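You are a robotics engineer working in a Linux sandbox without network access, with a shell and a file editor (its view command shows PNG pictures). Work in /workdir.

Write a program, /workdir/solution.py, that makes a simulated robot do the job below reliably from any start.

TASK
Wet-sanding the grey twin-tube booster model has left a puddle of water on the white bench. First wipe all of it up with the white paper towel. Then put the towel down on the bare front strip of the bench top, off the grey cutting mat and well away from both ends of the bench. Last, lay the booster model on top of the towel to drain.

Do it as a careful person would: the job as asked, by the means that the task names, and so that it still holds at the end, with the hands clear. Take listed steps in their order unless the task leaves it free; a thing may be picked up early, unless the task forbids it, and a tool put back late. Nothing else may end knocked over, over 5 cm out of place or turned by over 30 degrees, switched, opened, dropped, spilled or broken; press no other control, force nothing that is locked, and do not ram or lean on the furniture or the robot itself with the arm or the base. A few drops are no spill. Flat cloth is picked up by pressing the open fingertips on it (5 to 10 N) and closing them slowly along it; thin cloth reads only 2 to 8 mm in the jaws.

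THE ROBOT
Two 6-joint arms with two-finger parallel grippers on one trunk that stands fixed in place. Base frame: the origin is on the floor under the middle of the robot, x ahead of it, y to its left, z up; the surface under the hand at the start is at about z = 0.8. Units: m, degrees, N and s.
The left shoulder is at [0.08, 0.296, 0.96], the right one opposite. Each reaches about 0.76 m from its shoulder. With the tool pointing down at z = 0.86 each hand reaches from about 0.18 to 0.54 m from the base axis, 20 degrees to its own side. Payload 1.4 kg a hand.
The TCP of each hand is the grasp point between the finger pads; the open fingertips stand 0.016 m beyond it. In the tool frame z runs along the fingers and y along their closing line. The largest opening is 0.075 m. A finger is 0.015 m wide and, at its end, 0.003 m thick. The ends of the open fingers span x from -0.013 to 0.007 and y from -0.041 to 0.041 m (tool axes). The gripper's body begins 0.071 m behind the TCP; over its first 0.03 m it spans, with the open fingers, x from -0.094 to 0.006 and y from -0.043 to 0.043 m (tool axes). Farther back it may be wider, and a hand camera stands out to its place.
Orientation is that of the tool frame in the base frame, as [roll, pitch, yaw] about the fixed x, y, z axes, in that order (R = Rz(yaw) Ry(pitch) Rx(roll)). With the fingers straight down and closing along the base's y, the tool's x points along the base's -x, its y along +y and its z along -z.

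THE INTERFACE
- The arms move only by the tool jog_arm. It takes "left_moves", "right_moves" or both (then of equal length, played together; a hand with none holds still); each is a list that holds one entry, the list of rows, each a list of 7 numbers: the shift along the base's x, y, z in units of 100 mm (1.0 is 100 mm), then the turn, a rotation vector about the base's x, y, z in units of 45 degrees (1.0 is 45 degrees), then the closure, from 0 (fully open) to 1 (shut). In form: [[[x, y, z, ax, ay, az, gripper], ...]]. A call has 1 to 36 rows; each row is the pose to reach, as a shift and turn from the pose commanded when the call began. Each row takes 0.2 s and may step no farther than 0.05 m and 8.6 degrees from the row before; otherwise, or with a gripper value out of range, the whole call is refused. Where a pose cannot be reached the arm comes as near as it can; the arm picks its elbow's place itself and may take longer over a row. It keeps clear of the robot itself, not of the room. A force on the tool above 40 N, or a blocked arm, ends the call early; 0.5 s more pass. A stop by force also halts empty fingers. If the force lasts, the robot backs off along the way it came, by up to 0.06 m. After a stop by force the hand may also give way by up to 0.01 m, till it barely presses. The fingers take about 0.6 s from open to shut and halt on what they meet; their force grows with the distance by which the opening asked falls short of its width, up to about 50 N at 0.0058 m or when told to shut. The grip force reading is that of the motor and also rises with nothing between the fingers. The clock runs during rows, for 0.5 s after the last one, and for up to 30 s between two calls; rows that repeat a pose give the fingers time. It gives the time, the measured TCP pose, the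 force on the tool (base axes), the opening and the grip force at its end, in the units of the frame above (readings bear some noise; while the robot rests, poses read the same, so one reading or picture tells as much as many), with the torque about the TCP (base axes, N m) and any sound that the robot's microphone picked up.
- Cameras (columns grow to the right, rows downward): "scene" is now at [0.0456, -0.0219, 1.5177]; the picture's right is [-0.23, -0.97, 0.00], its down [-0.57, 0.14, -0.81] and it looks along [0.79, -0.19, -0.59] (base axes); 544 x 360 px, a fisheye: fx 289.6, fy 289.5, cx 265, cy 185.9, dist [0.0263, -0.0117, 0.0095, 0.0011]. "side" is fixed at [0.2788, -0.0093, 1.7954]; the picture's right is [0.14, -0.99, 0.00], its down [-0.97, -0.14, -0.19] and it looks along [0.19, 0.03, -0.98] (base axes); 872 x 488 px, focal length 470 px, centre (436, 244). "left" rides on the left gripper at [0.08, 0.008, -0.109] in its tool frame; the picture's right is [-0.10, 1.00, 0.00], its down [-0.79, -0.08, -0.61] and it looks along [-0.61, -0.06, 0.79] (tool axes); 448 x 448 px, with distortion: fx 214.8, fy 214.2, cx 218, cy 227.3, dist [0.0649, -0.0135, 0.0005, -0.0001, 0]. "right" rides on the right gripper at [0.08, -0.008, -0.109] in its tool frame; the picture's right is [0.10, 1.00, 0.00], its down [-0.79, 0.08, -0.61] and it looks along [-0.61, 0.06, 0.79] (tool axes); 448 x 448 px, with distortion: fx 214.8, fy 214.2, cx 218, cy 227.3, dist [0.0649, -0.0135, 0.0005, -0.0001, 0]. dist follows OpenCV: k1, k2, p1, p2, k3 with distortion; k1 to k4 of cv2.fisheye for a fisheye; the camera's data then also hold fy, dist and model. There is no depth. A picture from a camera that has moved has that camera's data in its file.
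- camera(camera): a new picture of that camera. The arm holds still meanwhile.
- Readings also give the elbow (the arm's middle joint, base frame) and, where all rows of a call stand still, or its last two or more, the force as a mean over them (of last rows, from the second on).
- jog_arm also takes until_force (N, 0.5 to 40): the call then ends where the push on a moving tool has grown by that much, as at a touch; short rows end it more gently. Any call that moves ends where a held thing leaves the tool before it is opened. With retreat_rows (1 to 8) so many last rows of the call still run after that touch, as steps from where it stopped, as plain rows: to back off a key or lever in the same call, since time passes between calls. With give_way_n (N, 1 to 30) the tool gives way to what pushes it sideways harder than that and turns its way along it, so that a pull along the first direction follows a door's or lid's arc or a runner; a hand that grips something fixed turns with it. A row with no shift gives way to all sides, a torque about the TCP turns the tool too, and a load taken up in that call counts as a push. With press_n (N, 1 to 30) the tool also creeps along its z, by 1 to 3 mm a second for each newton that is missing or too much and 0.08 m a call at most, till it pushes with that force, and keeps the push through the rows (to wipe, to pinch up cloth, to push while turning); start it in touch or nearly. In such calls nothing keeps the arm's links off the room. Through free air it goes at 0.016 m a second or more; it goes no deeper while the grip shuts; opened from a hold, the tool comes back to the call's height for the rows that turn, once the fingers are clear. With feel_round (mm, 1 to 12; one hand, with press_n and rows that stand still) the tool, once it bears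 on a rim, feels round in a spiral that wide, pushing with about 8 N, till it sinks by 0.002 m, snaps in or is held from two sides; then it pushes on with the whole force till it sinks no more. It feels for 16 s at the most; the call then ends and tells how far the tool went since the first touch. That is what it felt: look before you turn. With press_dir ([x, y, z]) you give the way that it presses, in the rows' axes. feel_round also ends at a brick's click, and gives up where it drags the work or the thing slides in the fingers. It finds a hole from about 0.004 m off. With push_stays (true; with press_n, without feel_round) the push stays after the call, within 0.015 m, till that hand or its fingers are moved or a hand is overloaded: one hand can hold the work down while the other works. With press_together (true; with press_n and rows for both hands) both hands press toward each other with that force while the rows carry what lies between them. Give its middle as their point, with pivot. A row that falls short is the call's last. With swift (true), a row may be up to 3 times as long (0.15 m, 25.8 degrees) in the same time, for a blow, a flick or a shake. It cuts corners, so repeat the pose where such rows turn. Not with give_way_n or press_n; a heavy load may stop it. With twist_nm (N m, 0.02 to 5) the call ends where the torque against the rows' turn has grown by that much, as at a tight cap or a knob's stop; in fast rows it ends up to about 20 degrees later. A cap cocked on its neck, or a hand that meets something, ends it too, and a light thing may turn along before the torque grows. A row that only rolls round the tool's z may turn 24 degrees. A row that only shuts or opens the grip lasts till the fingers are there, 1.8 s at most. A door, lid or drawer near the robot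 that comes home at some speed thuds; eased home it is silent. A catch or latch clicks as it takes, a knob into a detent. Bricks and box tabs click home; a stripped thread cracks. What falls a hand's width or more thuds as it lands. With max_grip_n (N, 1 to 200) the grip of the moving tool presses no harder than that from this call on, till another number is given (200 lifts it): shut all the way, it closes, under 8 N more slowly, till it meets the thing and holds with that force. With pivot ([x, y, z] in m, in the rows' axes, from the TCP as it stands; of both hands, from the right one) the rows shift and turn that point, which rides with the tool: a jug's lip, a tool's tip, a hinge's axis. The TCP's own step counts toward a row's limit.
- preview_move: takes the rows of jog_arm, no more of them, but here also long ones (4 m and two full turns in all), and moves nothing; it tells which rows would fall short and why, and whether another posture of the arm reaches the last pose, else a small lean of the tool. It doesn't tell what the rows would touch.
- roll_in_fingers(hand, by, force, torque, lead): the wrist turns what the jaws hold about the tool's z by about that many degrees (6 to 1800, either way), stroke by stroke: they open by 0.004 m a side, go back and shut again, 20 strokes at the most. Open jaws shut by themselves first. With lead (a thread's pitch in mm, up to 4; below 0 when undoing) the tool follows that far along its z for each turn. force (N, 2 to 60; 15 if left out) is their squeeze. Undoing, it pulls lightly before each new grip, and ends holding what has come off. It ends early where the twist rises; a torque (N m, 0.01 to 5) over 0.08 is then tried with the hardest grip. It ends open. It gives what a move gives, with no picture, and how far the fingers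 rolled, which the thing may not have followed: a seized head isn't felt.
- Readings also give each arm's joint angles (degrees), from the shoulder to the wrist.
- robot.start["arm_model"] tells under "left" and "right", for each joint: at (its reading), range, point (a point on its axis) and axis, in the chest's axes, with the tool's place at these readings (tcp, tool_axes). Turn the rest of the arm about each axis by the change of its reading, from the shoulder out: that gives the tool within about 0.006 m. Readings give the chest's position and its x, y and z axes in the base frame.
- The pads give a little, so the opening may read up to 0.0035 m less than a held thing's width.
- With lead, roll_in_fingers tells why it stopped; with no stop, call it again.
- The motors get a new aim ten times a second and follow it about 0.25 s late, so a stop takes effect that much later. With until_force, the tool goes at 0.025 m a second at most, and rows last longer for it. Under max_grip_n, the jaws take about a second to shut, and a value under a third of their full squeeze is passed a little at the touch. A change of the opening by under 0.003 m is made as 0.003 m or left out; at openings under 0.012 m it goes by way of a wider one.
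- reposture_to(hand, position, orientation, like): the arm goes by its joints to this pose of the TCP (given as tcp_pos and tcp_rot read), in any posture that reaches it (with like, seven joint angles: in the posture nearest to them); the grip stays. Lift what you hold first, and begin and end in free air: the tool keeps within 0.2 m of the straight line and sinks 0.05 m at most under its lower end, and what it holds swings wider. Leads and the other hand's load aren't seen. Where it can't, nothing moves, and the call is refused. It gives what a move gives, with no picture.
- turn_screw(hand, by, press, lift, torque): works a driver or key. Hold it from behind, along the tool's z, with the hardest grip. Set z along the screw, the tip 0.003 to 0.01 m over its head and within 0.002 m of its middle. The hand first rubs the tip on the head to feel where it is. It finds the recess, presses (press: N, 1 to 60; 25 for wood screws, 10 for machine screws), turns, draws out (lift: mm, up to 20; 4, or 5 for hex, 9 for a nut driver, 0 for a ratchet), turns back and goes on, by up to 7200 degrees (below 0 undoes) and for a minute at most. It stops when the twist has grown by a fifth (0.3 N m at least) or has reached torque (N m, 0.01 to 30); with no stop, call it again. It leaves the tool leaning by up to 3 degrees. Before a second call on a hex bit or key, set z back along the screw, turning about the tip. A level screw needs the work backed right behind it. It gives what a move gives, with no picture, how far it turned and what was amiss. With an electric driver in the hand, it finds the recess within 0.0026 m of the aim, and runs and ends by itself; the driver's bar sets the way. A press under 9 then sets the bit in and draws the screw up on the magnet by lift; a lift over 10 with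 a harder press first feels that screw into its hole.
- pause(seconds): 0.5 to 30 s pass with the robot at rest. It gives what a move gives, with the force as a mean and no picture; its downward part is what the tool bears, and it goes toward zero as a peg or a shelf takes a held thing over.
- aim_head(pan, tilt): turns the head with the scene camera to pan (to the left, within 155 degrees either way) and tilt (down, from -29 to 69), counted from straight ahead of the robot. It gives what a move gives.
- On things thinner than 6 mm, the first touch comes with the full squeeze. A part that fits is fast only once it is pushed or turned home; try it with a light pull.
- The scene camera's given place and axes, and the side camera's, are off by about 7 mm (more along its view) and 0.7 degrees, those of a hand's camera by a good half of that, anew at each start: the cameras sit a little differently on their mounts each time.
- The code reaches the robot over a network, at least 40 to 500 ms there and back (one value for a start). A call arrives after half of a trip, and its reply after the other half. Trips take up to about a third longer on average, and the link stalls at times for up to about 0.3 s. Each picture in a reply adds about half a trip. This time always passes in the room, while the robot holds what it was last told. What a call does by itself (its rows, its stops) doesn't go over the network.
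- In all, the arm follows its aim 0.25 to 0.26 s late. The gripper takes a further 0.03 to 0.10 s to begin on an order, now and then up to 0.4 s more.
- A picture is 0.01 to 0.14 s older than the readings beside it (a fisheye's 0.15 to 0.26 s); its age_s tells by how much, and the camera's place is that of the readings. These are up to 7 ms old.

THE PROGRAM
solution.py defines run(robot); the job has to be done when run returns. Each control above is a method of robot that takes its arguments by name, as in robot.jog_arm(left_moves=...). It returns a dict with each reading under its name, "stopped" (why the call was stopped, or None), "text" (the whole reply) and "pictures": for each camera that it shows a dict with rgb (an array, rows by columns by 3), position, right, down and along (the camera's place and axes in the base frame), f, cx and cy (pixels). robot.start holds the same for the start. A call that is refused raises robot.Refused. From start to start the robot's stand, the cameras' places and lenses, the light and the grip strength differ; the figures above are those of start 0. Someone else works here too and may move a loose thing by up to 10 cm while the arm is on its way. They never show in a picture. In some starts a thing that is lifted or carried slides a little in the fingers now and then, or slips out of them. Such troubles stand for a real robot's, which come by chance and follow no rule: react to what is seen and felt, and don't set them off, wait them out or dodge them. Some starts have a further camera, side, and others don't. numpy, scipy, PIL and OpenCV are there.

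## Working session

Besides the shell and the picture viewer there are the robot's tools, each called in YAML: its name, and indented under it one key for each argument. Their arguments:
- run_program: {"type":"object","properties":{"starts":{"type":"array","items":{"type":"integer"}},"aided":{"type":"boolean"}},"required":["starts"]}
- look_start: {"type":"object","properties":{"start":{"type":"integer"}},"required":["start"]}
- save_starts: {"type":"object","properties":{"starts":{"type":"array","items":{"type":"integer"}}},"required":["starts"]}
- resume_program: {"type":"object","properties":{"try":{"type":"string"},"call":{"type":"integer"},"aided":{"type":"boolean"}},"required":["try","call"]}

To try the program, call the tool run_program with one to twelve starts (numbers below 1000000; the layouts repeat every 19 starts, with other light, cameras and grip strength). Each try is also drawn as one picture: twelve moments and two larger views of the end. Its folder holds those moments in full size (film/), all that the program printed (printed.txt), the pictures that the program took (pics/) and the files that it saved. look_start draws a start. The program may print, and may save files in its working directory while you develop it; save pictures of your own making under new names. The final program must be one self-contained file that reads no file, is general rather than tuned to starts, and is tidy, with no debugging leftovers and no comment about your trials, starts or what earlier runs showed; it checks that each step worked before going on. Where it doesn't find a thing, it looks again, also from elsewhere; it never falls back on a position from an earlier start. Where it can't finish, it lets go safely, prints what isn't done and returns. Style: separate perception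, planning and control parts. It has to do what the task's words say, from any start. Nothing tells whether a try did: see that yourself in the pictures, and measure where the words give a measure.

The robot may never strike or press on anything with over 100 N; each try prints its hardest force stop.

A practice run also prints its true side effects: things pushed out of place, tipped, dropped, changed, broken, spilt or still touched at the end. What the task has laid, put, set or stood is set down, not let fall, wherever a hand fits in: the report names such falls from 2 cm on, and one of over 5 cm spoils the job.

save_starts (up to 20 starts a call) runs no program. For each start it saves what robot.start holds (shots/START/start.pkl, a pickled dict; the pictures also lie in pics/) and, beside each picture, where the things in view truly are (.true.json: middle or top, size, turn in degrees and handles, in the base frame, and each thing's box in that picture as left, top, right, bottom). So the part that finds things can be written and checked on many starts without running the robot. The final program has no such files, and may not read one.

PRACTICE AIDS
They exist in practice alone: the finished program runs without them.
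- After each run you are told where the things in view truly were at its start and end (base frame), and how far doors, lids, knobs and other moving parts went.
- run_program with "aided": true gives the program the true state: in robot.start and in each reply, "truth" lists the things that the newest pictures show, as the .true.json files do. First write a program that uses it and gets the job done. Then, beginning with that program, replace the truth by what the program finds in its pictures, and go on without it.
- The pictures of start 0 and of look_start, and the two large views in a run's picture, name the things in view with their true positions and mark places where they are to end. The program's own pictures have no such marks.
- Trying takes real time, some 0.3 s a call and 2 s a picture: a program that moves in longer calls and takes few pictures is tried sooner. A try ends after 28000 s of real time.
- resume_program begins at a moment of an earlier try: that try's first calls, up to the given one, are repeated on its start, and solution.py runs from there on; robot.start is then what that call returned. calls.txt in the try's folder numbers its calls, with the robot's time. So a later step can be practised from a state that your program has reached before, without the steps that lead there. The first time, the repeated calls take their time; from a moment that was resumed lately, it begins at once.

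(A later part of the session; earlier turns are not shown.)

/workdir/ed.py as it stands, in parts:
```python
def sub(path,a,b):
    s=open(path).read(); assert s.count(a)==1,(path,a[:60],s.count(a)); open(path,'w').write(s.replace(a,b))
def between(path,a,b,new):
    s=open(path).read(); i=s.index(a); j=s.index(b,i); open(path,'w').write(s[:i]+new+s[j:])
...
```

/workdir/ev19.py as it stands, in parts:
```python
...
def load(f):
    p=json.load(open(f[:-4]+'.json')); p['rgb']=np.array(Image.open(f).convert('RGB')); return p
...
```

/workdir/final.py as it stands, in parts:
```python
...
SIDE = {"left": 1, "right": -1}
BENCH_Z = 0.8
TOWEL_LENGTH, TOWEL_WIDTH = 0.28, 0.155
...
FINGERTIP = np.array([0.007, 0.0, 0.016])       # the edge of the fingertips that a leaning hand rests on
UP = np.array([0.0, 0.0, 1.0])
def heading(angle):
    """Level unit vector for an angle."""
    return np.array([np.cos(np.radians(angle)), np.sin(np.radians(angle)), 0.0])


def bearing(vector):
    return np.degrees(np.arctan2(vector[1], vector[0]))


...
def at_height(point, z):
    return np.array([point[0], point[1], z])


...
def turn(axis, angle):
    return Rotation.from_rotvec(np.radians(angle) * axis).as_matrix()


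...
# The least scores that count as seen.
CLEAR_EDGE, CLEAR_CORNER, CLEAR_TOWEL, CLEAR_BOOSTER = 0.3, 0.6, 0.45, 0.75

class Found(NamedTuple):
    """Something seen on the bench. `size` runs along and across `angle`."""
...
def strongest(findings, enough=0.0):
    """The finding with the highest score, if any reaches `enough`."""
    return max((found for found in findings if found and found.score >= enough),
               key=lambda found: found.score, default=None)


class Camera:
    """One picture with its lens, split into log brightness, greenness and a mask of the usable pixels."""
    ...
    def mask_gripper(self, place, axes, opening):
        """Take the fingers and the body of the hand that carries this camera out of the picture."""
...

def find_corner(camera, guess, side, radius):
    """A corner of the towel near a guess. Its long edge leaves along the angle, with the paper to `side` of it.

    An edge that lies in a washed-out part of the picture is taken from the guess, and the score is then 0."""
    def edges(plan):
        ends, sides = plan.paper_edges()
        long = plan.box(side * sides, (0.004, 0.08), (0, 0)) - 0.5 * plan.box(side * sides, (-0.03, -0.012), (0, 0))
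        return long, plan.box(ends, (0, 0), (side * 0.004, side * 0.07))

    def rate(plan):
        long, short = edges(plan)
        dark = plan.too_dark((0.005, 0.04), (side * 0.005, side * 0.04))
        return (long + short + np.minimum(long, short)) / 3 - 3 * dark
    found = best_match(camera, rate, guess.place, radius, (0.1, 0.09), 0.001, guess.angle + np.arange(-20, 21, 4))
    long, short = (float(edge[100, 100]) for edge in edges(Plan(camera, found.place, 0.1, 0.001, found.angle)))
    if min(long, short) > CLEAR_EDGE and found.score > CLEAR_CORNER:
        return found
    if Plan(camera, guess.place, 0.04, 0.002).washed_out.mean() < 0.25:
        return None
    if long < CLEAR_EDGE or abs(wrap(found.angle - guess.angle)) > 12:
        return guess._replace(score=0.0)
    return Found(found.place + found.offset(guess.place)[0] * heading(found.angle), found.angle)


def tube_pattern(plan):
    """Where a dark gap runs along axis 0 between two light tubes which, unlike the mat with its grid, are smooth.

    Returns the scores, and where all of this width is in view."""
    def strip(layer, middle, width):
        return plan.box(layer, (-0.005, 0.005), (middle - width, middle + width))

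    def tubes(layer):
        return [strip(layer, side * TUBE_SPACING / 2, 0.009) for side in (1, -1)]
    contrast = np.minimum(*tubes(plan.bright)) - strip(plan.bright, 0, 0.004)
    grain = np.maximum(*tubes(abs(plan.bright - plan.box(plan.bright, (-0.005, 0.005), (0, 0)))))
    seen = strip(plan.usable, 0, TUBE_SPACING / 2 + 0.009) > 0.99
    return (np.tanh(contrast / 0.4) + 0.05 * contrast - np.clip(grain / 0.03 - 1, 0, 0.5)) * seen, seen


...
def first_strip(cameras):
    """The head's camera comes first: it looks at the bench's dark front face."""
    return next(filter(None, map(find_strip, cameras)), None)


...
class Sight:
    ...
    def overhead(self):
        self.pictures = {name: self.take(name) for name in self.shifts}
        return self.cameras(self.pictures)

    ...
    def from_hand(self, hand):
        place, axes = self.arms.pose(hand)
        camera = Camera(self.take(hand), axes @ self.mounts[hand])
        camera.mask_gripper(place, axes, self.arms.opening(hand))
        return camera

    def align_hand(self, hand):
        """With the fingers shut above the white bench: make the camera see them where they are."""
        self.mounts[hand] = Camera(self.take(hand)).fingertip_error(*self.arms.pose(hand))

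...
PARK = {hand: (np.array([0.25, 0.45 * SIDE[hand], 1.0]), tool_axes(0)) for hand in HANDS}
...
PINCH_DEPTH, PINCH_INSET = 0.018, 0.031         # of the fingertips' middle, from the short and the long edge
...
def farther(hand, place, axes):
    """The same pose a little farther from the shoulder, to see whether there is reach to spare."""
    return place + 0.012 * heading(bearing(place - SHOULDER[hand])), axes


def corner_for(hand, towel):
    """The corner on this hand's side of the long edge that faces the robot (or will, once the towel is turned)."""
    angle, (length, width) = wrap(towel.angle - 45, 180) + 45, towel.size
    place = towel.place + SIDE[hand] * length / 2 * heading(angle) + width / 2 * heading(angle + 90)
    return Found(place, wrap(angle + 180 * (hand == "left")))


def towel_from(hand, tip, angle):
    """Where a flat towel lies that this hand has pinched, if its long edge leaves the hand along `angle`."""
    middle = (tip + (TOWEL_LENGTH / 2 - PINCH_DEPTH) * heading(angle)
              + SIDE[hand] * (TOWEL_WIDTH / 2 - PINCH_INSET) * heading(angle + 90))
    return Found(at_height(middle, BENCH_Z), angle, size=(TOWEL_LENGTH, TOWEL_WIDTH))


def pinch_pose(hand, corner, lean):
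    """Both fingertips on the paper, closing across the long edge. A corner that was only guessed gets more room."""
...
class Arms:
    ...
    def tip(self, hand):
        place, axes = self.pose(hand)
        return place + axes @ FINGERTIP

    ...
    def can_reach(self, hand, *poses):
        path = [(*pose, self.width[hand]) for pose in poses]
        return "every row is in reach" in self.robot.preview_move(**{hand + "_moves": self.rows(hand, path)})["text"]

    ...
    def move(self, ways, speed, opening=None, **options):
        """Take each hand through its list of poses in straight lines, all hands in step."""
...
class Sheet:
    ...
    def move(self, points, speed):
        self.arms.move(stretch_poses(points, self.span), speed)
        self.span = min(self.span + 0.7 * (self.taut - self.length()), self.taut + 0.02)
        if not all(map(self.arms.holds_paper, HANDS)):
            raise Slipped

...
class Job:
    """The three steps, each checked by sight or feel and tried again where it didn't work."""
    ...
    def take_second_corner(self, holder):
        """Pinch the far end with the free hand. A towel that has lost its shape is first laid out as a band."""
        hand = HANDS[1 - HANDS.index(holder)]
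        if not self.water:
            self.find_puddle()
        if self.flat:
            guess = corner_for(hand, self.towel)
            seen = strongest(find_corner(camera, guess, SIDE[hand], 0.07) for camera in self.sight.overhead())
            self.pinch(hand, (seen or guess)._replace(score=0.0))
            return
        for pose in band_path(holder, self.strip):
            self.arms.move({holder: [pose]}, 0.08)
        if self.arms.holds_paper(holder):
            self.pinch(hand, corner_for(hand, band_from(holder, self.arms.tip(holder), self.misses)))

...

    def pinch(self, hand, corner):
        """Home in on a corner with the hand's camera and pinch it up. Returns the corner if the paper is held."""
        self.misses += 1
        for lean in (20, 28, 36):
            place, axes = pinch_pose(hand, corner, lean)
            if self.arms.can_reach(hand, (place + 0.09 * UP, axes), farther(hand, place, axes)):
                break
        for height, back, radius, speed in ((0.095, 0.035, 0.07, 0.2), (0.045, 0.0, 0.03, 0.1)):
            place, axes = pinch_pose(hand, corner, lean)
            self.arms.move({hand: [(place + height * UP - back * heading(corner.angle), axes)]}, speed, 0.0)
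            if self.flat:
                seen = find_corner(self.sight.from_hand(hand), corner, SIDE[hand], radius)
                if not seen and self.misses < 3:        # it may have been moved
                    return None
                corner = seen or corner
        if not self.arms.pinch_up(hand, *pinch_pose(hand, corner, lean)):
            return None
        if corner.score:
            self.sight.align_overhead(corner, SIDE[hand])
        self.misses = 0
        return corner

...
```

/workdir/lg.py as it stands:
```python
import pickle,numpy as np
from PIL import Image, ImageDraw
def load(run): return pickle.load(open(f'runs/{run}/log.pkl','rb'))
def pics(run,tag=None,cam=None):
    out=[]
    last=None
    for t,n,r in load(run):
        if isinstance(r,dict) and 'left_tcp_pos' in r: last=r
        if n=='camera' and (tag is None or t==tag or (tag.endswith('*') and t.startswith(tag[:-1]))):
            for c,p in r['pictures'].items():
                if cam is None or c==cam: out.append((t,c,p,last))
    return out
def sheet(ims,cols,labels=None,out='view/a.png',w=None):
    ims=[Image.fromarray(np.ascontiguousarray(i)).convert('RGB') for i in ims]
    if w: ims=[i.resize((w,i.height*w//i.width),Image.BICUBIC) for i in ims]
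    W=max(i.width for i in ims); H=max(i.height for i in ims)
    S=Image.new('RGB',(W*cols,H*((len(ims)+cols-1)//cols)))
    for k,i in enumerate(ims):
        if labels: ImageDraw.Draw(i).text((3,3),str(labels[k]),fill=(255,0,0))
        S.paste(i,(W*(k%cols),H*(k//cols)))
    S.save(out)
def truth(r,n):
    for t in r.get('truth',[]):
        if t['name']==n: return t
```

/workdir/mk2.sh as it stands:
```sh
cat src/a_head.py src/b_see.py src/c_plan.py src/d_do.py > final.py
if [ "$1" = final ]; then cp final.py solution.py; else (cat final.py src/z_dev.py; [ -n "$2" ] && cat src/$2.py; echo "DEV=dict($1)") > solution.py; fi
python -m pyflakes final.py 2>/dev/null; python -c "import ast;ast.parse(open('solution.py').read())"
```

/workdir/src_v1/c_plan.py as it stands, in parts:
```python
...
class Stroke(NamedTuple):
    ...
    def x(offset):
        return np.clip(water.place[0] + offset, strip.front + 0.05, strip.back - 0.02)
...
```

View /workdir/view/a.png

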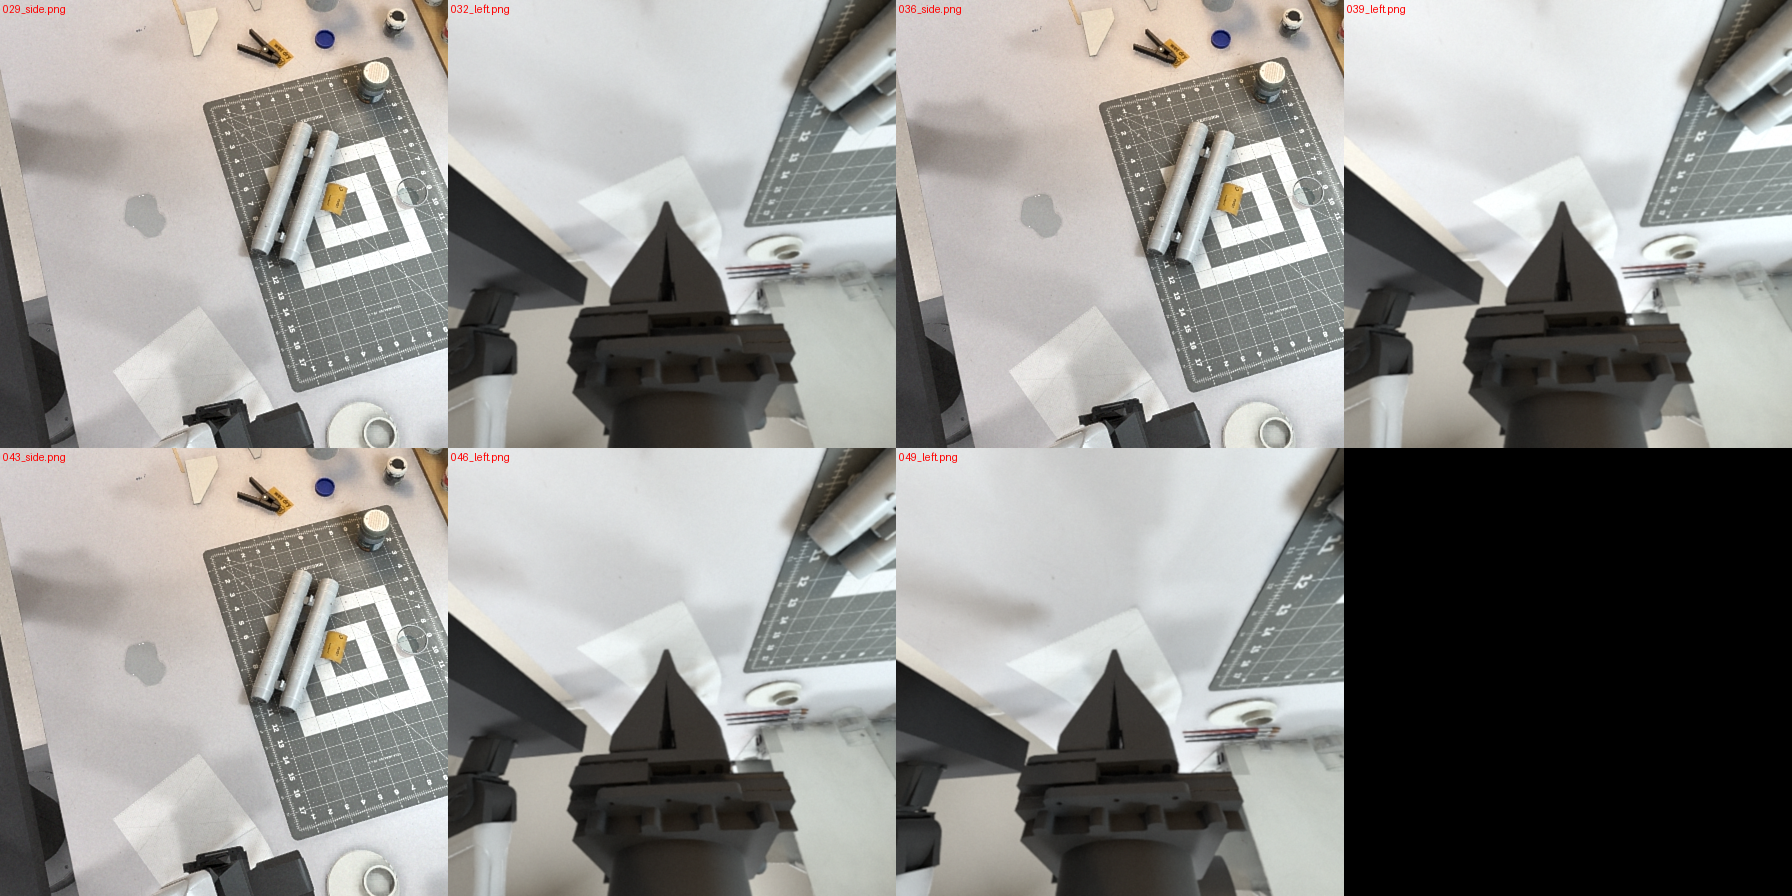

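run_program:
  starts: [314,323,317]

```text
start 314: the program ran to its end; ended at 175 s after 84 calls; force stops 0; side effects: none; picture: runs/054_start314/film.png
truly, at the start (base frame, m): paper towel middle [0.61, -0.16, 0.802], its own corners [[0.475, -0.246, 0.803], [0.754, -0.229, 0.803], [0.745, -0.074, 0.802], [0.466, -0.091, 0.803]], 100% lying open; bench front top [0.345, -0.05, 0.8], turned -90.0 degrees; twin booster model middle [0.603, 0.046, 0.818], turned -126.0 degrees; display base middle [0.58, -0.325, 0.81], turned -90.0 degrees; unpainted model wing middle [0.55, 0.375, 0.802], turned -95.0 degrees; black clamp handle middle [0.625, 0.305, 0.807], turned to -0.0 degrees (shut 0.0, open 40.0); curled sandpaper middle [0.66, 0.023, 0.804], its own corners [[0.66, 0.052, 0.802], [0.634, 0.012, 0.802], [0.661, -0.006, 0.802], [0.687, 0.035, 0.802]], 100% lying open; spring clamp middle [0.637, 0.317, 0.807], turned -52.0 degrees; flat sandpaper middle [0.656, 0.301, 0.8], its own corners [[0.629, 0.316, 0.8], [0.651, 0.271, 0.8], [0.682, 0.286, 0.8], [0.66, 0.331, 0.8]], 100% lying open; wide brush middle [0.593, -0.417, 0.804], turned 1.0 degrees; cutting mat middle [0.672, 0.001, 0.801], turned -90.0 degrees; stirring stick middle [0.515, 0.47, 0.801], turned -87.0 degrees
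truly, at the end (base frame, m): paper towel middle [0.305, 0.019, 0.801], its own corners [[0.37, -0.093, 0.8], [0.367, 0.143, 0.808], [0.257, 0.137, 0.8], [0.262, -0.101, 0.813]], 52% lying open; bench front top [0.345, -0.05, 0.8], turned -90.0 degrees; twin booster model middle [0.304, 0.032, 0.817], turned -91.0 degrees; stirring stick middle [0.515, 0.47, 0.801], turned -87.0 degrees; unpainted model wing middle [0.55, 0.375, 0.802], turned -95.0 degrees; paint shaker plug middle [0.35, 0.803, 0.88], turned 0.0 degrees; paint shaker cord middle [0.466, 0.704, 0.807]; coarse sanding stick middle [0.575, 0.52, 0.804], turned -93.0 degrees; wide brush middle [0.593, -0.417, 0.804], turned 1.0 degrees; display base middle [0.58, -0.325, 0.81], turned -90.0 degrees; round brush middle [0.601, -0.444, 0.804], turned 4.0 degrees; booth fan switch middle [0.604, -0.536, 0.831], turned to -13.0 degrees (shut -13.0, open 13.0); fine brush middle [0.61, -0.477, 0.804], turned 7.0 degrees; shaker switch middle [0.598, 0.566, 0.832], turned to -13.0 degrees (shut -13.0, open 13.0); booth light switch middle [0.604, -0.564, 0.831], turned to -13.0 degrees (shut -13.0, open 13.0); reflector lamp plug middle [0.465, 0.803, 0.88], turned 0.0 degrees
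truly, parts that move: black clamp handle turns from 0 (shut) to 40 (open) degrees: -0 at the start, -0 to -0 on the way, -0 at the end; booth fan switch turns from -13 (shut) to 13 (open) degrees: -13 at the start, -13 to -13 on the way, -13 at the end; shaker switch turns from -13 (shut) to 13 (open) degrees: -13 at the start, -13 to -13 on the way, -13 at the end; booth light switch turns from -13 (shut) to 13 (open) degrees: -13 at the start, -13 to -13 on the way, -13 at the end; vice jaw slides from 0 (shut) to 80 (open) mm: 0 at the start, 0 to 0 on the way, 0 at the end; vice screw bar turns from 0 (shut) to 200 (open) degrees: 0 at the start, 0 to 0 on the way, 0 at the end
Done.
{} cuts 0 real 828

start 323: the program ran to its end; ended at 184 s after 80 calls; force stops 0; side effects: none; picture: runs/054_start323/film.png
truly, at the start (base frame, m): paper towel middle [0.61, -0.06, 0.802], its own corners [[0.475, -0.146, 0.803], [0.754, -0.129, 0.803], [0.745, 0.026, 0.802], [0.466, 0.009, 0.803]], 100% lying open; bench front top [0.345, 0.05, 0.8], turned -90.0 degrees; twin booster model middle [0.603, 0.146, 0.818], turned -126.0 degrees; unpainted model wing middle [0.55, 0.475, 0.802], turned -95.0 degrees; display base middle [0.58, -0.225, 0.81], turned -90.0 degrees; black clamp handle middle [0.625, 0.405, 0.807], turned to -0.0 degrees (shut 0.0, open 40.0); curled sandpaper middle [0.66, 0.123, 0.804], its own corners [[0.66, 0.152, 0.802], [0.634, 0.112, 0.802], [0.661, 0.094, 0.802], [0.687, 0.135, 0.802]], 100% lying open; spring clamp middle [0.637, 0.417, 0.807], turned -52.0 degrees; flat sandpaper middle [0.656, 0.401, 0.8], its own corners [[0.629, 0.416, 0.8], [0.651, 0.371, 0.8], [0.682, 0.386, 0.8], [0.66, 0.431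, 0.8]], 100% lying open; stirring stick middle [0.515, 0.57, 0.801], turned -87.0 degrees; cutting mat middle [0.672, 0.101, 0.801], turned -90.0 degrees
truly, at the end (base frame, m): paper towel middle [0.32, 0.116, 0.801], its own corners [[0.381, 0.011, 0.809], [0.374, 0.236, 0.805], [0.272, 0.233, 0.8], [0.275, -0.014, 0.803]], 46% lying open; bench front top [0.345, 0.05, 0.8], turned -90.0 degrees; twin booster model middle [0.331, 0.132, 0.817], turned -89.0 degrees; vice jaw middle [0.282, -0.74, 0.85], slid to 0.0 (shut 0.0, open 0.08); vice screw bar middle [0.195, -0.74, 0.846], turned to 0.0 degrees (shut 0.0, open 200.0); stirring stick middle [0.515, 0.57, 0.801], turned -87.0 degrees; unpainted model wing middle [0.55, 0.475, 0.802], turned -95.0 degrees; booth fan switch middle [0.604, -0.436, 0.831], turned to -13.0 degrees (shut -13.0, open 13.0); fine brush middle [0.61, -0.377, 0.804], turned 7.0 degrees; round brush middle [0.601, -0.344, 0.804], turned 4.0 degrees; coarse sanding stick middle [0.575, 0.62, 0.804], turned -93.0 degrees; wide brush middle [0.593, -0.317, 0.804], turned 1.0 degrees; black clamp handle middle [0.625, 0.405, 0.807], turned to -0.0 degrees (shut 0.0, open 40.0); spring clamp middle [0.637, 0.417, 0.807], turned -52.0 degrees; display base middle [0.58, -0.225, 0.81], turned -90.0 degrees; flat sandpaper middle [0.656, 0.401, 0.8], its own corners [[0.629, 0.416, 0.8], [0.651, 0.371, 0.8], [0.682, 0.386, 0.8], [0.66, 0.431, 0.8]], 100% lying open
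truly, parts that move: black clamp handle turns from 0 (shut) to 40 (open) degrees: -0 at the start, -0 to -0 on the way, -0 at the end; vice jaw slides from 0 (shut) to 80 (open) mm: 0 at the start, 0 to 0 on the way, 0 at the end; vice screw bar turns from 0 (shut) to 200 (open) degrees: 0 at the start, 0 to 0 on the way, 0 at the end; booth fan switch turns from -13 (shut) to 13 (open) degrees: -13 at the start, -13 to -13 on the way, -13 at the end; booth light switch turns from -13 (shut) to 13 (open) degrees: -13 at the start, -13 to -13 on the way, -13 at the end; shaker switch turns from -13 (shut) to 13 (open) degrees: -13 at the start, -13 to -13 on the way, -13 at the end
Done.
{} cuts 1 real 859

start 317: the program ran to its end; ended at 192 s after 103 calls; force stops 0; side effects: none; picture: runs/054_start317/film.png
truly, at the start (base frame, m): paper towel middle [0.61, -0.16, 0.802], its own corners [[0.475, -0.246, 0.803], [0.754, -0.229, 0.803], [0.745, -0.074, 0.802], [0.466, -0.091, 0.803]], 100% lying open; bench front top [0.345, -0.05, 0.8], turned -90.0 degrees; twin booster model middle [0.603, 0.046, 0.818], turned -126.0 degrees; display base middle [0.58, -0.325, 0.81], turned -90.0 degrees; wide brush middle [0.593, -0.417, 0.804], turned 1.0 degrees; curled sandpaper middle [0.66, 0.023, 0.804], its own corners [[0.66, 0.052, 0.802], [0.634, 0.012, 0.802], [0.661, -0.006, 0.802], [0.687, 0.035, 0.802]], 100% lying open
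truly, at the end (base frame, m): paper towel middle [0.307, 0.015, 0.801], its own corners [[0.364, -0.105, 0.8], [0.354, 0.133, 0.807], [0.262, 0.124, 0.8], [0.253, -0.099, 0.806]], 50% lying open; bench front top [0.345, -0.05, 0.8], turned -90.0 degrees; twin booster model middle [0.311, 0.032, 0.817], turned -89.0 degrees; stirring stick middle [0.515, 0.47, 0.801], turned -87.0 degrees; unpainted model wing middle [0.55, 0.375, 0.802], turned -95.0 degrees; paint shaker plug middle [0.35, 0.803, 0.88], turned 0.0 degrees; paint shaker cord middle [0.466, 0.704, 0.807]; coarse sanding stick middle [0.575, 0.52, 0.804], turned -93.0 degrees; wide brush middle [0.593, -0.417, 0.804], turned 1.0 degrees; booth fan switch middle [0.604, -0.536, 0.831], turned to -13.0 degrees (shut -13.0, open 13.0); round brush middle [0.601, -0.444, 0.804], turned 4.0 degrees; display base middle [0.58, -0.325, 0.81], turned -90.0 degrees; fine brush middle [0.61, -0.477, 0.804], turned 7.0 degrees; vice jaw middle [0.282, -0.84, 0.85], slid to 0.0 (shut 0.0, open 0.08); vice screw bar middle [0.195, -0.84, 0.846], turned to 0.0 degrees (shut 0.0, open 200.0); black clamp handle middle [0.625, 0.305, 0.807], turned to -0.0 degrees (shut 0.0, open 40.0)
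truly, parts that move: booth fan switch turns from -13 (shut) to 13 (open) degrees: -13 at the start, -13 to -13 on the way, -13 at the end; booth light switch turns from -13 (shut) to 13 (open) degrees: -13 at the start, -13 to -13 on the way, -13 at the end; vice jaw slides from 0 (shut) to 80 (open) mm: 0 at the start, 0 to 0 on the way, 0 at the end; vice screw bar turns from 0 (shut) to 200 (open) degrees: 0 at the start, 0 to 0 on the way, 0 at the end; black clamp handle turns from 0 (shut) to 40 (open) degrees: -0 at the start, -0 to -0 on the way, -0 at the end; shaker switch turns from -13 (shut) to 13 (open) degrees: -13 at the start, -13 to -13 on the way, -13 at the end
Done.
{'grasp': 2, 'set_down': 2, 'release': 2} cuts 1 real 774
```

```bash
cd /workdir && cp solution_053_final.py solution.py && md5sum solution.py && for s in 314 323 317; do echo == $s; grep -E "CUT|grasp|set_down|release|find_corner|pinch " runs/054_start$s/notes.txt | cut -c1-220; done
```

```text
e6d4f998545a1c31e671c3a074828f5f  solution.py
== 314
12 10.8 pinch find_corner hand (0.473,-0.081) a4 s0.973 []
14 12.5 pinch find_corner hand (0.470,-0.080) a4 s0.968 []
20 24.3 pinch find_corner scene (0.471,-0.078) a2 s0.721 []
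20 24.3 pinch find_corner side (0.472,-0.102) a3 s1.01 []
20 24.3 pinch -> right (0.470,-0.080) a4 s0.968 []
23 31.9 take_second_corner find_corner scene (0.297,-0.090) a-78 s0.92 []
23 31.9 take_second_corner find_corner side (0.296,-0.084) a-79 s1.01 []
26 36.2 pinch find_corner hand (0.291,-0.088) a-76 s1.04 []
28 37.7 pinch find_corner hand (0.289,-0.090) a-77 s0.623 []
34 49.8 pinch find_corner scene (0.298,-0.086) a-79 s0.918 []
34 49.8 pinch find_corner side (0.297,-0.106) a-79 s1.01 []
34 49.8 pinch -> left (0.289,-0.090) a-77 s0.623 []
66 148.4 grasp find_tubes hand (0.599,0.047) a55 s1.06 []
69 150.4 grasp find_tubes hand (0.599,0.045) a55 s1.06 []
72 153.9 grasp find_tubes hand (0.599,0.043) a52 s1.05 []
74 158.2 grasp ->  (0.599,0.043) a55 s1.06 []
79 167.5 set_down ->  True
82 174.4 release ->  None
== 323
12 14.7 pinch find_corner hand (0.474,0.026) a7 s0.896 []
14 16.9 pinch find_corner hand (0.473,0.014) a13 s0.828 []
18 28.0 pinch find_corner scene (0.463,0.015) a0 s0.655 []
18 28.0 pinch find_corner side (0.464,0.010) a4 s0.999 []
18 28.0 pinch -> right (0.473,0.014) a13 s0.828 []
21 35.5 take_second_corner find_corner scene (0.302,-0.028) a-92 s0.947 []
21 35.5 take_second_corner find_corner side (0.305,-0.027) a-90 s0.998 []
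24 40.9 pinch find_corner hand (0.294,-0.045) a-91 s0.975 []
26 43.1 pinch find_corner hand (0.292,-0.043) a-92 s0.948 []
30 54.4 pinch find_corner scene (0.292,-0.027) a-92 s0.945 []
30 54.4 pinch find_corner side (0.296,-0.032) a-89 s0.999 []
30 54.4 pinch -> left (0.292,-0.043) a-92 s0.948 []
42 101.3 wipe CUT None ["right hand out of reach, approached as far as the arm can: row 5 (row 5: the arm can't take that pose from this posture; short by 0.004 m and 0.0 degrees)"]
62 153.2 grasp find_tubes hand (0.606,0.123) a56 s1.05 []
65 156.0 grasp find_tubes hand (0.600,0.125) a54 s1.06 []
68 159.9 grasp find_tubes hand (0.595,0.126) a49 s1.06 []
70 165.3 grasp ->  (0.595,0.126) a56 s1.05 []
75 175.3 set_down ->  True
78 182.5 release ->  None
== 317
12 10.7 pinch find_corner hand (0.466,-0.090) a6 s0.923 []
14 12.3 pinch find_corner hand (0.466,-0.093) a7 s0.851 []
19 22.8 pinch find_corner scene (0.466,-0.093) a6 s0 []
19 22.8 pinch find_corner side (0.465,-0.090) a4 s0.988 []
19 22.8 pinch -> right (0.466,-0.093) a7 s0.851 []
22 30.7 take_second_corner find_corner scene (0.355,-0.056) a-89 s0 []
22 30.7 take_second_corner find_corner side (0.322,-0.089) a-85 s0.927 []
25 35.2 pinch find_corner hand (0.323,-0.097) a-85 s0.941 []
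27 37.0 pinch find_corner hand (0.323,-0.095) a-87 s0.967 []
33 47.7 pinch find_corner scene (0.323,-0.095) a-87 s0 []
33 47.7 pinch find_corner side (0.323,-0.083) a-89 s0.93 []
33 47.7 pinch -> left (0.323,-0.095) a-87 s0.967 []
65 138.1 grasp find_tubes hand (0.600,0.031) a56 s1.06 []
68 140.2 grasp find_tubes hand (0.599,0.029) a56 s1.06 []
71 143.6 grasp find_tubes hand (0.600,0.026) a54 s1.07 []
73 148.0 grasp ->  (0.600,0.026) a56 s1.06 []
74 150.5 set_down CUT stopped in row 4 (left hand): the held thing left the tool; the commanded pose is now the measured one []
76 151.5 set_down ->  False
79 159.4 release ->  None
85 165.5 grasp find_tubes hand (0.598,0.028) a57 s1.06 []
88 167.5 grasp find_tubes hand (0.597,0.027) a57 s1.06 []
91 170.8 grasp find_tubes hand (0.595,0.026) a54 s1.07 []
93 175.3 grasp ->  (0.595,0.026) a57 s1.06 []
98 184.6 set_down ->  True
101 191.3 release ->  None
```

```bash
cd /workdir && cat > t317.py <<'E'
import json,numpy as np
from PIL import Image
from final import *
def pic(run,n):
    d=json.load(open(f'runs/{run}/pics/{n}.json')); d['rgb']=np.array(Image.open(f'runs/{run}/pics/{n}.png').convert('RGB')); return d
if __name__=='__main__':
    print(json.load(open('runs/053_start317/pics/032_left.json')).keys())
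    for n in ('028_scene','029_side','032_left'):
        c=Camera(pic('053_start317',n))
        for a in (-90,-70,-110):
          for p in ([0.27,-0.08],[0.22,-0.1]):
            g=Found(np.array([*p,BENCH_Z]),a)
            print(n,a,p,find_corner(c,g,1,0.07))
E
python3 t317.py
```

```text
dict_keys(['position', 'right', 'down', 'along', 'f', 'cx', 'cy', 'fy', 'dist', 'model', 'age_s'])
028_scene -90 [0.27, -0.08] Found(place=array([ 0.20739855, -0.06669365,  0.8       ]), angle=np.int64(-102), score=0.0, size=())
028_scene -90 [0.22, -0.1] Found(place=array([ 0.20400268, -0.10168139,  0.8       ]), angle=np.int64(-84), score=0.0, size=())
028_scene -70 [0.27, -0.08] Found(place=array([ 0.27, -0.08,  0.8 ]), angle=-70, score=0.0, size=())
028_scene -70 [0.22, -0.1] Found(place=array([ 0.22, -0.1 ,  0.8 ]), angle=-70, score=0.0, size=())
028_scene -110 [0.27, -0.08] Found(place=array([ 0.27, -0.08,  0.8 ]), angle=-110, score=0.0, size=())
028_scene -110 [0.22, -0.1] Found(place=array([ 0.22, -0.1 ,  0.8 ]), angle=-110, score=0.0, size=())
029_side -90 [0.27, -0.08] Found(place=array([ 0.26642777, -0.13450907,  0.8       ]), angle=np.int64(-69), score=1.0295368432998657, size=())
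029_side -90 [0.22, -0.1] Found(place=array([ 0.2668455 , -0.13509418,  0.8       ]), angle=np.int64(-69), score=1.0295703411102295, size=())
029_side -70 [0.27, -0.08] Found(place=array([ 0.26642777, -0.13450907,  0.8       ]), angle=np.int64(-69), score=1.0295368432998657, size=())
029_side -70 [0.22, -0.1] Found(place=array([ 0.2668455 , -0.13509418,  0.8       ]), angle=np.int64(-69), score=1.0295703411102295, size=())
029_side -110 [0.27, -0.08] None
029_side -110 [0.22, -0.1] None
032_left -90 [0.27, -0.08] Found(place=array([ 0.26952931, -0.15163685,  0.8       ]), angle=np.int64(-67), score=0.9919307827949524, size=())
032_left -90 [0.22, -0.1] Found(place=array([ 0.27007682, -0.15217051,  0.8       ]), angle=np.int64(-67), score=0.9900296330451965, size=())
032_left -70 [0.27, -0.08] Found(place=array([ 0.26952931, -0.15163685,  0.8       ]), angle=np.int64(-67), score=0.9919307827949524, size=())
032_left -70 [0.22, -0.1] Found(place=array([ 0.27007682, -0.15217051,  0.8       ]), angle=np.int64(-67), score=0.9900296330451965, size=())
032_left -110 [0.27, -0.08] None
032_left -110 [0.22, -0.1] None
```

```bash
cd /workdir && sed -n 9,34p runs/053_start317/calls.txt | tr '\n' ';'; echo; python3 - <<'E'
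import json
for n in ('013_right','016_right','032_left','049_left'):
    d=json.load(open(f'runs/053_start317/pics/{n}.json')); print(n,[round(x,3) for x in d['position']])
E
cat ed.py; ls -d runs/*/log.pkl | wc -l; ls -d runs/*/log.pkl | tail -70 | xargs -n1 dirname | xargs -n1 basename | tr '\n' ' '; nproc
```

```text
9 6.5 s camera;10 8.1 s preview_move;11 10.8 s jog_arm;12 10.9 s camera;13 12.4 s jog_arm;14 12.6 s camera;15 14.0 s jog_arm;16 17.0 s jog_arm;17 18.1 s jog_arm;18 19.1 s jog_arm;19 20.1 s jog_arm;20 23.2 s jog_arm;21 24.6 s jog_arm;22 32.5 s jog_arm;23 32.7 s camera;24 33.0 s camera;25 33.4 s preview_move;26 36.8 s jog_arm;27 37.0 s camera;28 40.4 s jog_arm;29 40.6 s camera;30 40.8 s camera;31 41.3 s preview_move;32 44.7 s jog_arm;33 44.9 s camera;34 48.4 s jog_arm;
013_right [0.344, -0.139, 0.992]
016_right [0.374, -0.138, 0.941]
032_left [0.397, 0.066, 0.99]
049_left [0.397, 0.032, 0.942]
def sub(path,a,b):
    s=open(path).read(); assert s.count(a)==1,(path,a[:60],s.count(a)); open(path,'w').write(s.replace(a,b))
def between(path,a,b,new):
    s=open(path).read(); i=s.index(a); j=s.index(b,i); open(path,'w').write(s[:i]+new+s[j:])
A,B,C,D,Z='src/a_head.py','src/b_see.py','src/c_plan.py','src/d_do.py','src/z_dev.py'
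129
037_start37 037_start38 037_start39 037_start40 038_start37 039_start35 039_start41 039_start42 039_start43 040_start42 041_start35 041_start44 041_start45 041_start46 042_start42 043_start106 043_start126 043_start144 043_start149 043_start20 043_start7 044_start100 044_start101 044_start102 044_start103 044_start104 044_start105 045_start100 045_start101 045_start102 045_start103 045_start105 045_start107 046_start107 047_start107 048_start200 048_start201 048_start202 048_start203 048_start204 048_start205 048_start206 048_start207 048_start208 048_start209 048_start210 048_start211 049_start106 049_start110 049_start117 049_start126 049_start130 049_start135 049_start140 049_start143 049_start150 049_start151 050_start106 050_start126 050_start135 050_start150 052_start106 052_start126 052_start207 052_start302 052_start304 052_start310 054_start314 054_start317 054_start323 2
```

```bash
cd /workdir && python3 - <<'E'
from lg import sheet
from PIL import Image
import numpy as np
ims=[np.array(Image.open(f'runs/{r}/pics/{n}.png').convert('RGB').resize((672,448)) if 'right' not in n else Image.open(f'runs/{r}/pics/{n}.png').convert('RGB')) for r,n in (('053_start317','016_right'),('053_start317','029_side'),('053_start317','028_scene'))]
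sheet(ims,3)
E
```

```text
(no output)
```

View /workdir/view/a.png

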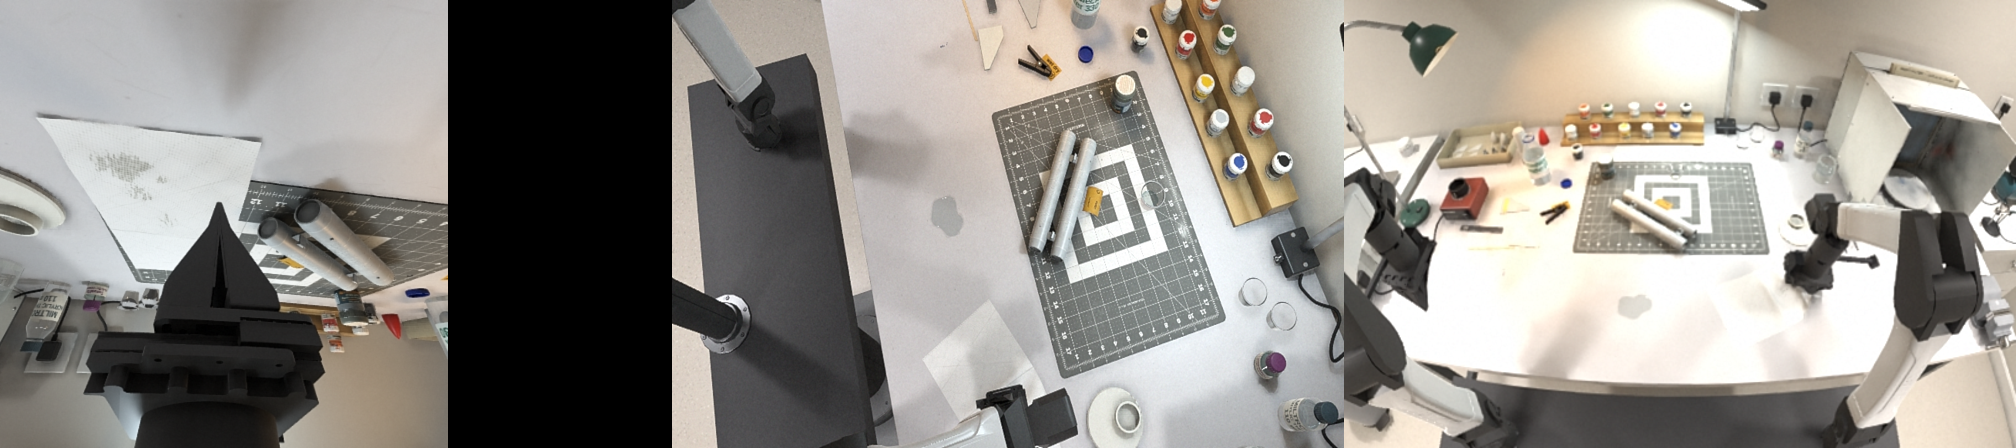

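```bash
cd /workdir && cat > tsw.py <<'E'
import glob,os,sys,pickle,numpy as np
from final import *
from t317 import pic
def swung(f,pivot,by): return f._replace(place=at_height(pivot+turn(UP,by)@(f.place-pivot),BENCH_Z),angle=f.angle+by)
def fm(x): return '-' if x is None else '(%.3f,%.3f) a%.0f s%.2f'%(*x.place[:2],x.angle,x.score)
n=diff=0
runs=[os.path.dirname(p) for p in sorted(glob.glob('runs/*/log.pkl'))][-80:]
for run in runs:
    try: log=pickle.load(open(run+'/log.pkl','rb'))
    except Exception as e: continue
    last=None; pics={}
    for t,nm,r in log:
        if isinstance(r,dict) and 'right_tcp_pos' in r: last=r
        if nm=='camera' and t=='take_second_corner':
            c=next(iter(r['pictures']))
            if c in pics: break
            pics[c]=r['pictures'][c]; st=last
        elif pics and nm=='jog_arm': break
    if not pics: continue
    ax=Rotation.from_euler('xyz',st['right_tcp_rot'],degrees=True).as_matrix(); tip=np.array(st['right_tcp_pos'])+ax@FINGERTIP
    g=corner_for('left',towel_from('right',tip,91))
    for c,p in pics.items():
        cam=Camera(p); res=[find_corner(cam,swung(g,tip,s),1,0.07) for s in (0,20,-20)]
        good=[r for r in res if r and r.score]; n+=1
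        ref=res[0] if res[0] and res[0].score else None
        if good and (ref is None or any(np.linalg.norm(r.place-ref.place)>0.008 for r in good)):
            diff+=1; print(run,c,'guess',fm(g),'|',' | '.join(map(fm,res)),flush=True)
print(n,diff)
E
time python3 tsw.py
```

```text
runs/039_start42 scene guess (0.344,-0.053) a-89 s0.00 | (0.295,-0.095) a-83 s0.93 | (0.295,-0.094) a-84 s0.93 | (0.480,-0.026) a-132 s0.63
runs/041_start44 scene guess (0.315,0.010) a-89 s0.00 | (0.306,-0.017) a-92 s0.96 | (0.300,-0.022) a-84 s0.84 | -
runs/048_start202 side guess (0.319,0.006) a-89 s0.00 | (0.312,-0.019) a-92 s0.98 | (0.305,-0.024) a-84 s0.75 | -
runs/048_start205 side guess (0.347,-0.057) a-89 s0.00 | (0.339,-0.074) a-89 s0.97 | (0.332,-0.080) a-80 s0.78 | -
runs/052_start304 side guess (0.326,0.002) a-89 s0.00 | (0.320,-0.021) a-94 s0.98 | (0.312,-0.027) a-84 s0.75 | -
runs/052_start310 scene guess (0.329,0.004) a-89 s0.00 | (0.325,-0.020) a-90 s0.96 | (0.317,-0.027) a-80 s0.70 | -
114 6
real	0m36.437s
user	0m34.120s
sys	0m0.985s
```

```bash
cd /workdir && cp -r src src_053 && python3 - <<'E'
from ed import *
sub(B,"CLEAR_EDGE, CLEAR_CORNER, CLEAR_TOWEL, CLEAR_BOOSTER = 0.3, 0.6, 0.45, 0.75","CLEAR_EDGE, CLEAR_CORNER, CLEAR_STRAY_CORNER, CLEAR_TOWEL, CLEAR_BOOSTER = 0.3, 0.6, 0.8, 0.45, 0.75")
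sub(B,"def find_corner(camera, guess, side, radius):","def find_corner(camera, guess, side, radius=0.03):")
sub(B,'''def tube_pattern(plan):''','''def find_corner_widely(camera, guess, side):
    """Around the guess or, failing that, where the corner would be if the sheet had swung about its other end."""
    found = find_corner(camera, guess, side, 0.07)
    if found and found.score:
        return found
    other_end = guess.place + TOWEL_LENGTH * heading(guess.angle)
    swung = [Found(other_end - TOWEL_LENGTH * heading(angle), angle) for angle in (guess.angle + 20, guess.angle - 20)]
    return strongest((find_corner(camera, other, side, 0.07) for other in swung), CLEAR_STRAY_CORNER) or found


def tube_pattern(plan):''')
sub(D,"find_corner(camera, guess, SIDE[hand], 0.07) for camera","find_corner_widely(camera, guess, SIDE[hand]) for camera")
between(D,"    def pinch(self, hand, corner):","                if not seen and self.misses < 3:",'''    def choose_lean(self, hand, corner):
        """The least lean with which the hand reaches the corner."""
        for lean in (20, 28, 36):
            place, axes = pinch_pose(hand, corner, lean)
            if self.arms.can_reach(hand, (place + 0.09 * UP, axes), farther(hand, place, axes)):
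                break
        return lean

    def pinch(self, hand, corner):
        """Home in on a corner with the hand's camera and pinch it up. Returns the corner if the paper is held."""
        self.misses += 1
        for height, back, find, speed in ((0.095, 0.035, find_corner_widely, 0.2), (0.045, 0.0, find_corner, 0.1)):
            lean = self.choose_lean(hand, corner)
            place, axes = pinch_pose(hand, corner, lean)
            self.arms.move({hand: [(place + height * UP - back * heading(corner.angle), axes)]}, speed, 0.0)
            if self.flat:
                seen = find(self.sight.from_hand(hand), corner, SIDE[hand])
''')
open('src/x_res.py','w').write('''
def _ready(j):
    j.arms.width['right'] = 0; j.arms.width['left'] = 0
    j.sight.shifts = {n: np.zeros(3) for n in (('scene',) if DEV.get('noside') else ('scene', 'side'))}
    j.arms.aim['left'] = PARK['left']
    j.sight.align_hand('left')
    j.strip = first_strip(j.sight.overhead()); j.survey = j.sight.pictures
    j.towel = towel_from('right', j.arms.tip('right'), 91)
Job.get_ready = _ready
''')
E
sh mk2.sh final && diff solution_053_final.py solution.py; awk 'length>120' solution.py | wc -l
cat > tsw2.py <<'E'
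import glob,os,pickle,numpy as np
from final import *
def fm(x): return '-' if x is None else '(%.3f,%.3f) a%.0f s%.2f'%(*x.place[:2],x.angle,x.score)
rng=np.random.default_rng(0); n=ok=none=bad=0
for run in [os.path.dirname(p) for p in sorted(glob.glob('runs/*/log.pkl'))][-60:]:
    log=pickle.load(open(run+'/log.pkl','rb')); last=None; done=set()
    for t,nm,r in log:
        if isinstance(r,dict) and 'right_tcp_pos' in r: last=r
        if nm=='camera' and t=='pinch':
            h=next(iter(r['pictures']))
            if h in done: continue
            done.add(h)
            ax=Rotation.from_euler('xyz',last[h+'_tcp_rot'],degrees=True).as_matrix(); pl=np.array(last[h+'_tcp_pos'])
            cam=Camera(r['pictures'][h]); cam.mask_gripper(pl,ax,last[h+'_opening'])
            a=bearing(-ax[:,0]); g=Found(at_height(pl+ax@FINGERTIP,BENCH_Z)-SIDE[h]*PINCH_INSET*heading(a+90),a)
            ref=find_corner(cam,g,SIDE[h],0.07)
            if not (ref and ref.score>0.8): continue
            for _ in range(3):
                off=Found(ref.place+rng.uniform(0.08,0.13)*heading(rng.uniform(0,360)),ref.angle+rng.uniform(-25,25))
                f=find_corner_widely(cam,off,SIDE[h]); n+=1
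                if not f or not f.score: none+=1
                elif np.linalg.norm(f.place-ref.place)<0.012: ok+=1
                else: bad+=1; print(run,h,'ref',fm(ref),'got',fm(f),'plain',fm(find_corner(cam,off,SIDE[h],0.07)),flush=True)
print(n,'ok',ok,'none',none,'bad',bad)
E
time python3 tsw2.py | tail -30
```

```text
60c60
< CLEAR_EDGE, CLEAR_CORNER, CLEAR_TOWEL, CLEAR_BOOSTER = 0.3, 0.6, 0.45, 0.75
---
> CLEAR_EDGE, CLEAR_CORNER, CLEAR_STRAY_CORNER, CLEAR_TOWEL, CLEAR_BOOSTER = 0.3, 0.6, 0.8, 0.45, 0.75
213c213
< def find_corner(camera, guess, side, radius):
---
> def find_corner(camera, guess, side, radius=0.03):
236a237,246
> def find_corner_widely(camera, guess, side):
>     """Around the guess or, failing that, where the corner would be if the sheet had swung about its other end."""
>     found = find_corner(camera, guess, side, 0.07)
>     if found and found.score:
>         return found
>     other_end = guess.place + TOWEL_LENGTH * heading(guess.angle)
>     swung = [Found(other_end - TOWEL_LENGTH * heading(angle), angle) for angle in (guess.angle + 20, guess.angle - 20)]
>     return strongest((find_corner(camera, other, side, 0.07) for other in swung), CLEAR_STRAY_CORNER) or found
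> 
> 
870c880
<             seen = strongest(find_corner(camera, guess, SIDE[hand], 0.07) for camera in self.sight.overhead())
---
>             seen = strongest(find_corner_widely(camera, guess, SIDE[hand]) for camera in self.sight.overhead())
890,892c900,901
<     def pinch(self, hand, corner):
<         """Home in on a corner with the hand's camera and pinch it up. Returns the corner if the paper is held."""
<         self.misses += 1
---
>     def choose_lean(self, hand, corner):
>         """The least lean with which the hand reaches the corner."""
897c906,912
<         for height, back, radius, speed in ((0.095, 0.035, 0.07, 0.2), (0.045, 0.0, 0.03, 0.1)):
---
>         return lean
> 
>     def pinch(self, hand, corner):
>         """Home in on a corner with the hand's camera and pinch it up. Returns the corner if the paper is held."""
>         self.misses += 1
>         for height, back, find, speed in ((0.095, 0.035, find_corner_widely, 0.2), (0.045, 0.0, find_corner, 0.1)):
>             lean = self.choose_lean(hand, corner)
901c916
<                 seen = find_corner(self.sight.from_hand(hand), corner, SIDE[hand], radius)
---
>                 seen = find(self.sight.from_hand(hand), corner, SIDE[hand])
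0
runs/041_start45 left ref (0.317,-0.099) a-84 s1.01 got (0.435,-0.210) a-91 s0.65 plain (0.435,-0.210) a-91 s0.65
runs/041_start46 left ref (0.295,-0.085) a-82 s1.00 got (0.409,-0.171) a-88 s0.84 plain (0.409,-0.171) a-88 s0.84
runs/043_start7 right ref (0.465,-0.089) a5 s0.98 got (0.463,-0.070) a5 s0.63 plain (0.463,-0.070) a5 s0.63
runs/044_start101 right ref (0.486,0.038) a5 s0.93 got (0.494,0.072) a-7 s0.62 plain (0.494,0.072) a-7 s0.62
runs/044_start102 left ref (0.311,-0.143) a-104 s1.02 got (0.384,-0.163) a-101 s0.66 plain (0.384,-0.163) a-101 s0.66
runs/044_start102 left ref (0.311,-0.143) a-104 s1.02 got (0.384,-0.163) a-101 s0.66 plain (0.384,-0.163) a-101 s0.66
runs/045_start105 right ref (0.470,-0.077) a4 s0.97 got (0.472,-0.051) a-0 s0.65 plain (0.472,-0.051) a-0 s0.65
runs/045_start105 left ref (0.306,-0.085) a-85 s0.95 got (0.298,-0.094) a-75 s0.67 plain (0.298,-0.094) a-75 s0.67
runs/045_start107 right ref (0.485,0.038) a7 s0.95 got (0.623,0.090) a-22 s0.66 plain (0.623,0.090) a-22 s0.66
runs/048_start202 right ref (0.469,0.019) a7 s0.96 got (0.470,0.045) a2 s0.64 plain (0.470,0.045) a2 s0.64
runs/048_start204 left ref (0.310,-0.075) a-85 s1.00 got (0.420,-0.177) a-96 s0.64 plain (0.420,-0.177) a-96 s0.64
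runs/048_start205 right ref (0.470,-0.085) a-1 s0.99 got (0.463,-0.096) a12 s0.63 plain (0.463,-0.096) a12 s0.63
runs/048_start207 left ref (0.307,-0.066) a-87 s1.00 got (0.401,-0.185) a-83 s0.63 plain (0.401,-0.185) a-83 s0.63
runs/048_start208 left ref (0.311,-0.057) a-86 s1.01 got (0.322,-0.049) a-99 s0.61 plain (0.322,-0.049) a-99 s0.61
runs/048_start209 right ref (0.473,0.026) a7 s0.95 got (0.475,0.053) a2 s0.62 plain (0.475,0.053) a2 s0.62
runs/048_start211 right ref (0.470,-0.031) a5 s0.97 got (0.479,-0.021) a-6 s0.67 plain (0.479,-0.021) a-6 s0.67
runs/049_start106 left ref (0.309,-0.065) a-88 s0.95 got (0.406,-0.198) a-79 s0.82 plain (0.406,-0.198) a-79 s0.82
runs/049_start117 left ref (0.288,-0.052) a-80 s0.97 got (0.407,-0.146) a-85 s0.63 plain (0.407,-0.146) a-85 s0.63
runs/049_start135 right ref (0.477,-0.031) a3 s0.97 got (0.606,0.009) a-37 s0.65 plain (0.606,0.009) a-37 s0.65
runs/049_start140 right ref (0.460,-0.087) a5 s0.99 got (0.460,-0.065) a3 s0.63 plain (0.460,-0.065) a3 s0.63
runs/049_start143 left ref (0.329,-0.079) a-85 s0.97 got (0.425,-0.193) a-72 s0.63 plain (0.425,-0.193) a-72 s0.63
runs/049_start143 left ref (0.329,-0.079) a-85 s0.97 got (0.430,-0.182) a-82 s0.63 plain (0.430,-0.182) a-82 s0.63
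runs/049_start150 left ref (0.330,-0.058) a-93 s1.00 got (0.333,-0.030) a-94 s0.77 plain (0.333,-0.030) a-94 s0.77
runs/052_start106 left ref (0.298,-0.093) a-85 s0.95 got (0.282,-0.108) a-68 s0.70 plain (0.282,-0.108) a-68 s0.70
runs/052_start126 left ref (0.278,-0.019) a-81 s0.98 got (0.286,-0.010) a-93 s0.69 plain (0.286,-0.010) a-93 s0.69
runs/054_start323 right ref (0.478,0.029) a7 s0.90 got (0.478,0.056) a1 s0.62 plain (0.478,0.056) a1 s0.62
318 ok 110 none 182 bad 26
real	1m21.767s
user	1m21.394s
sys	0m0.413s
```

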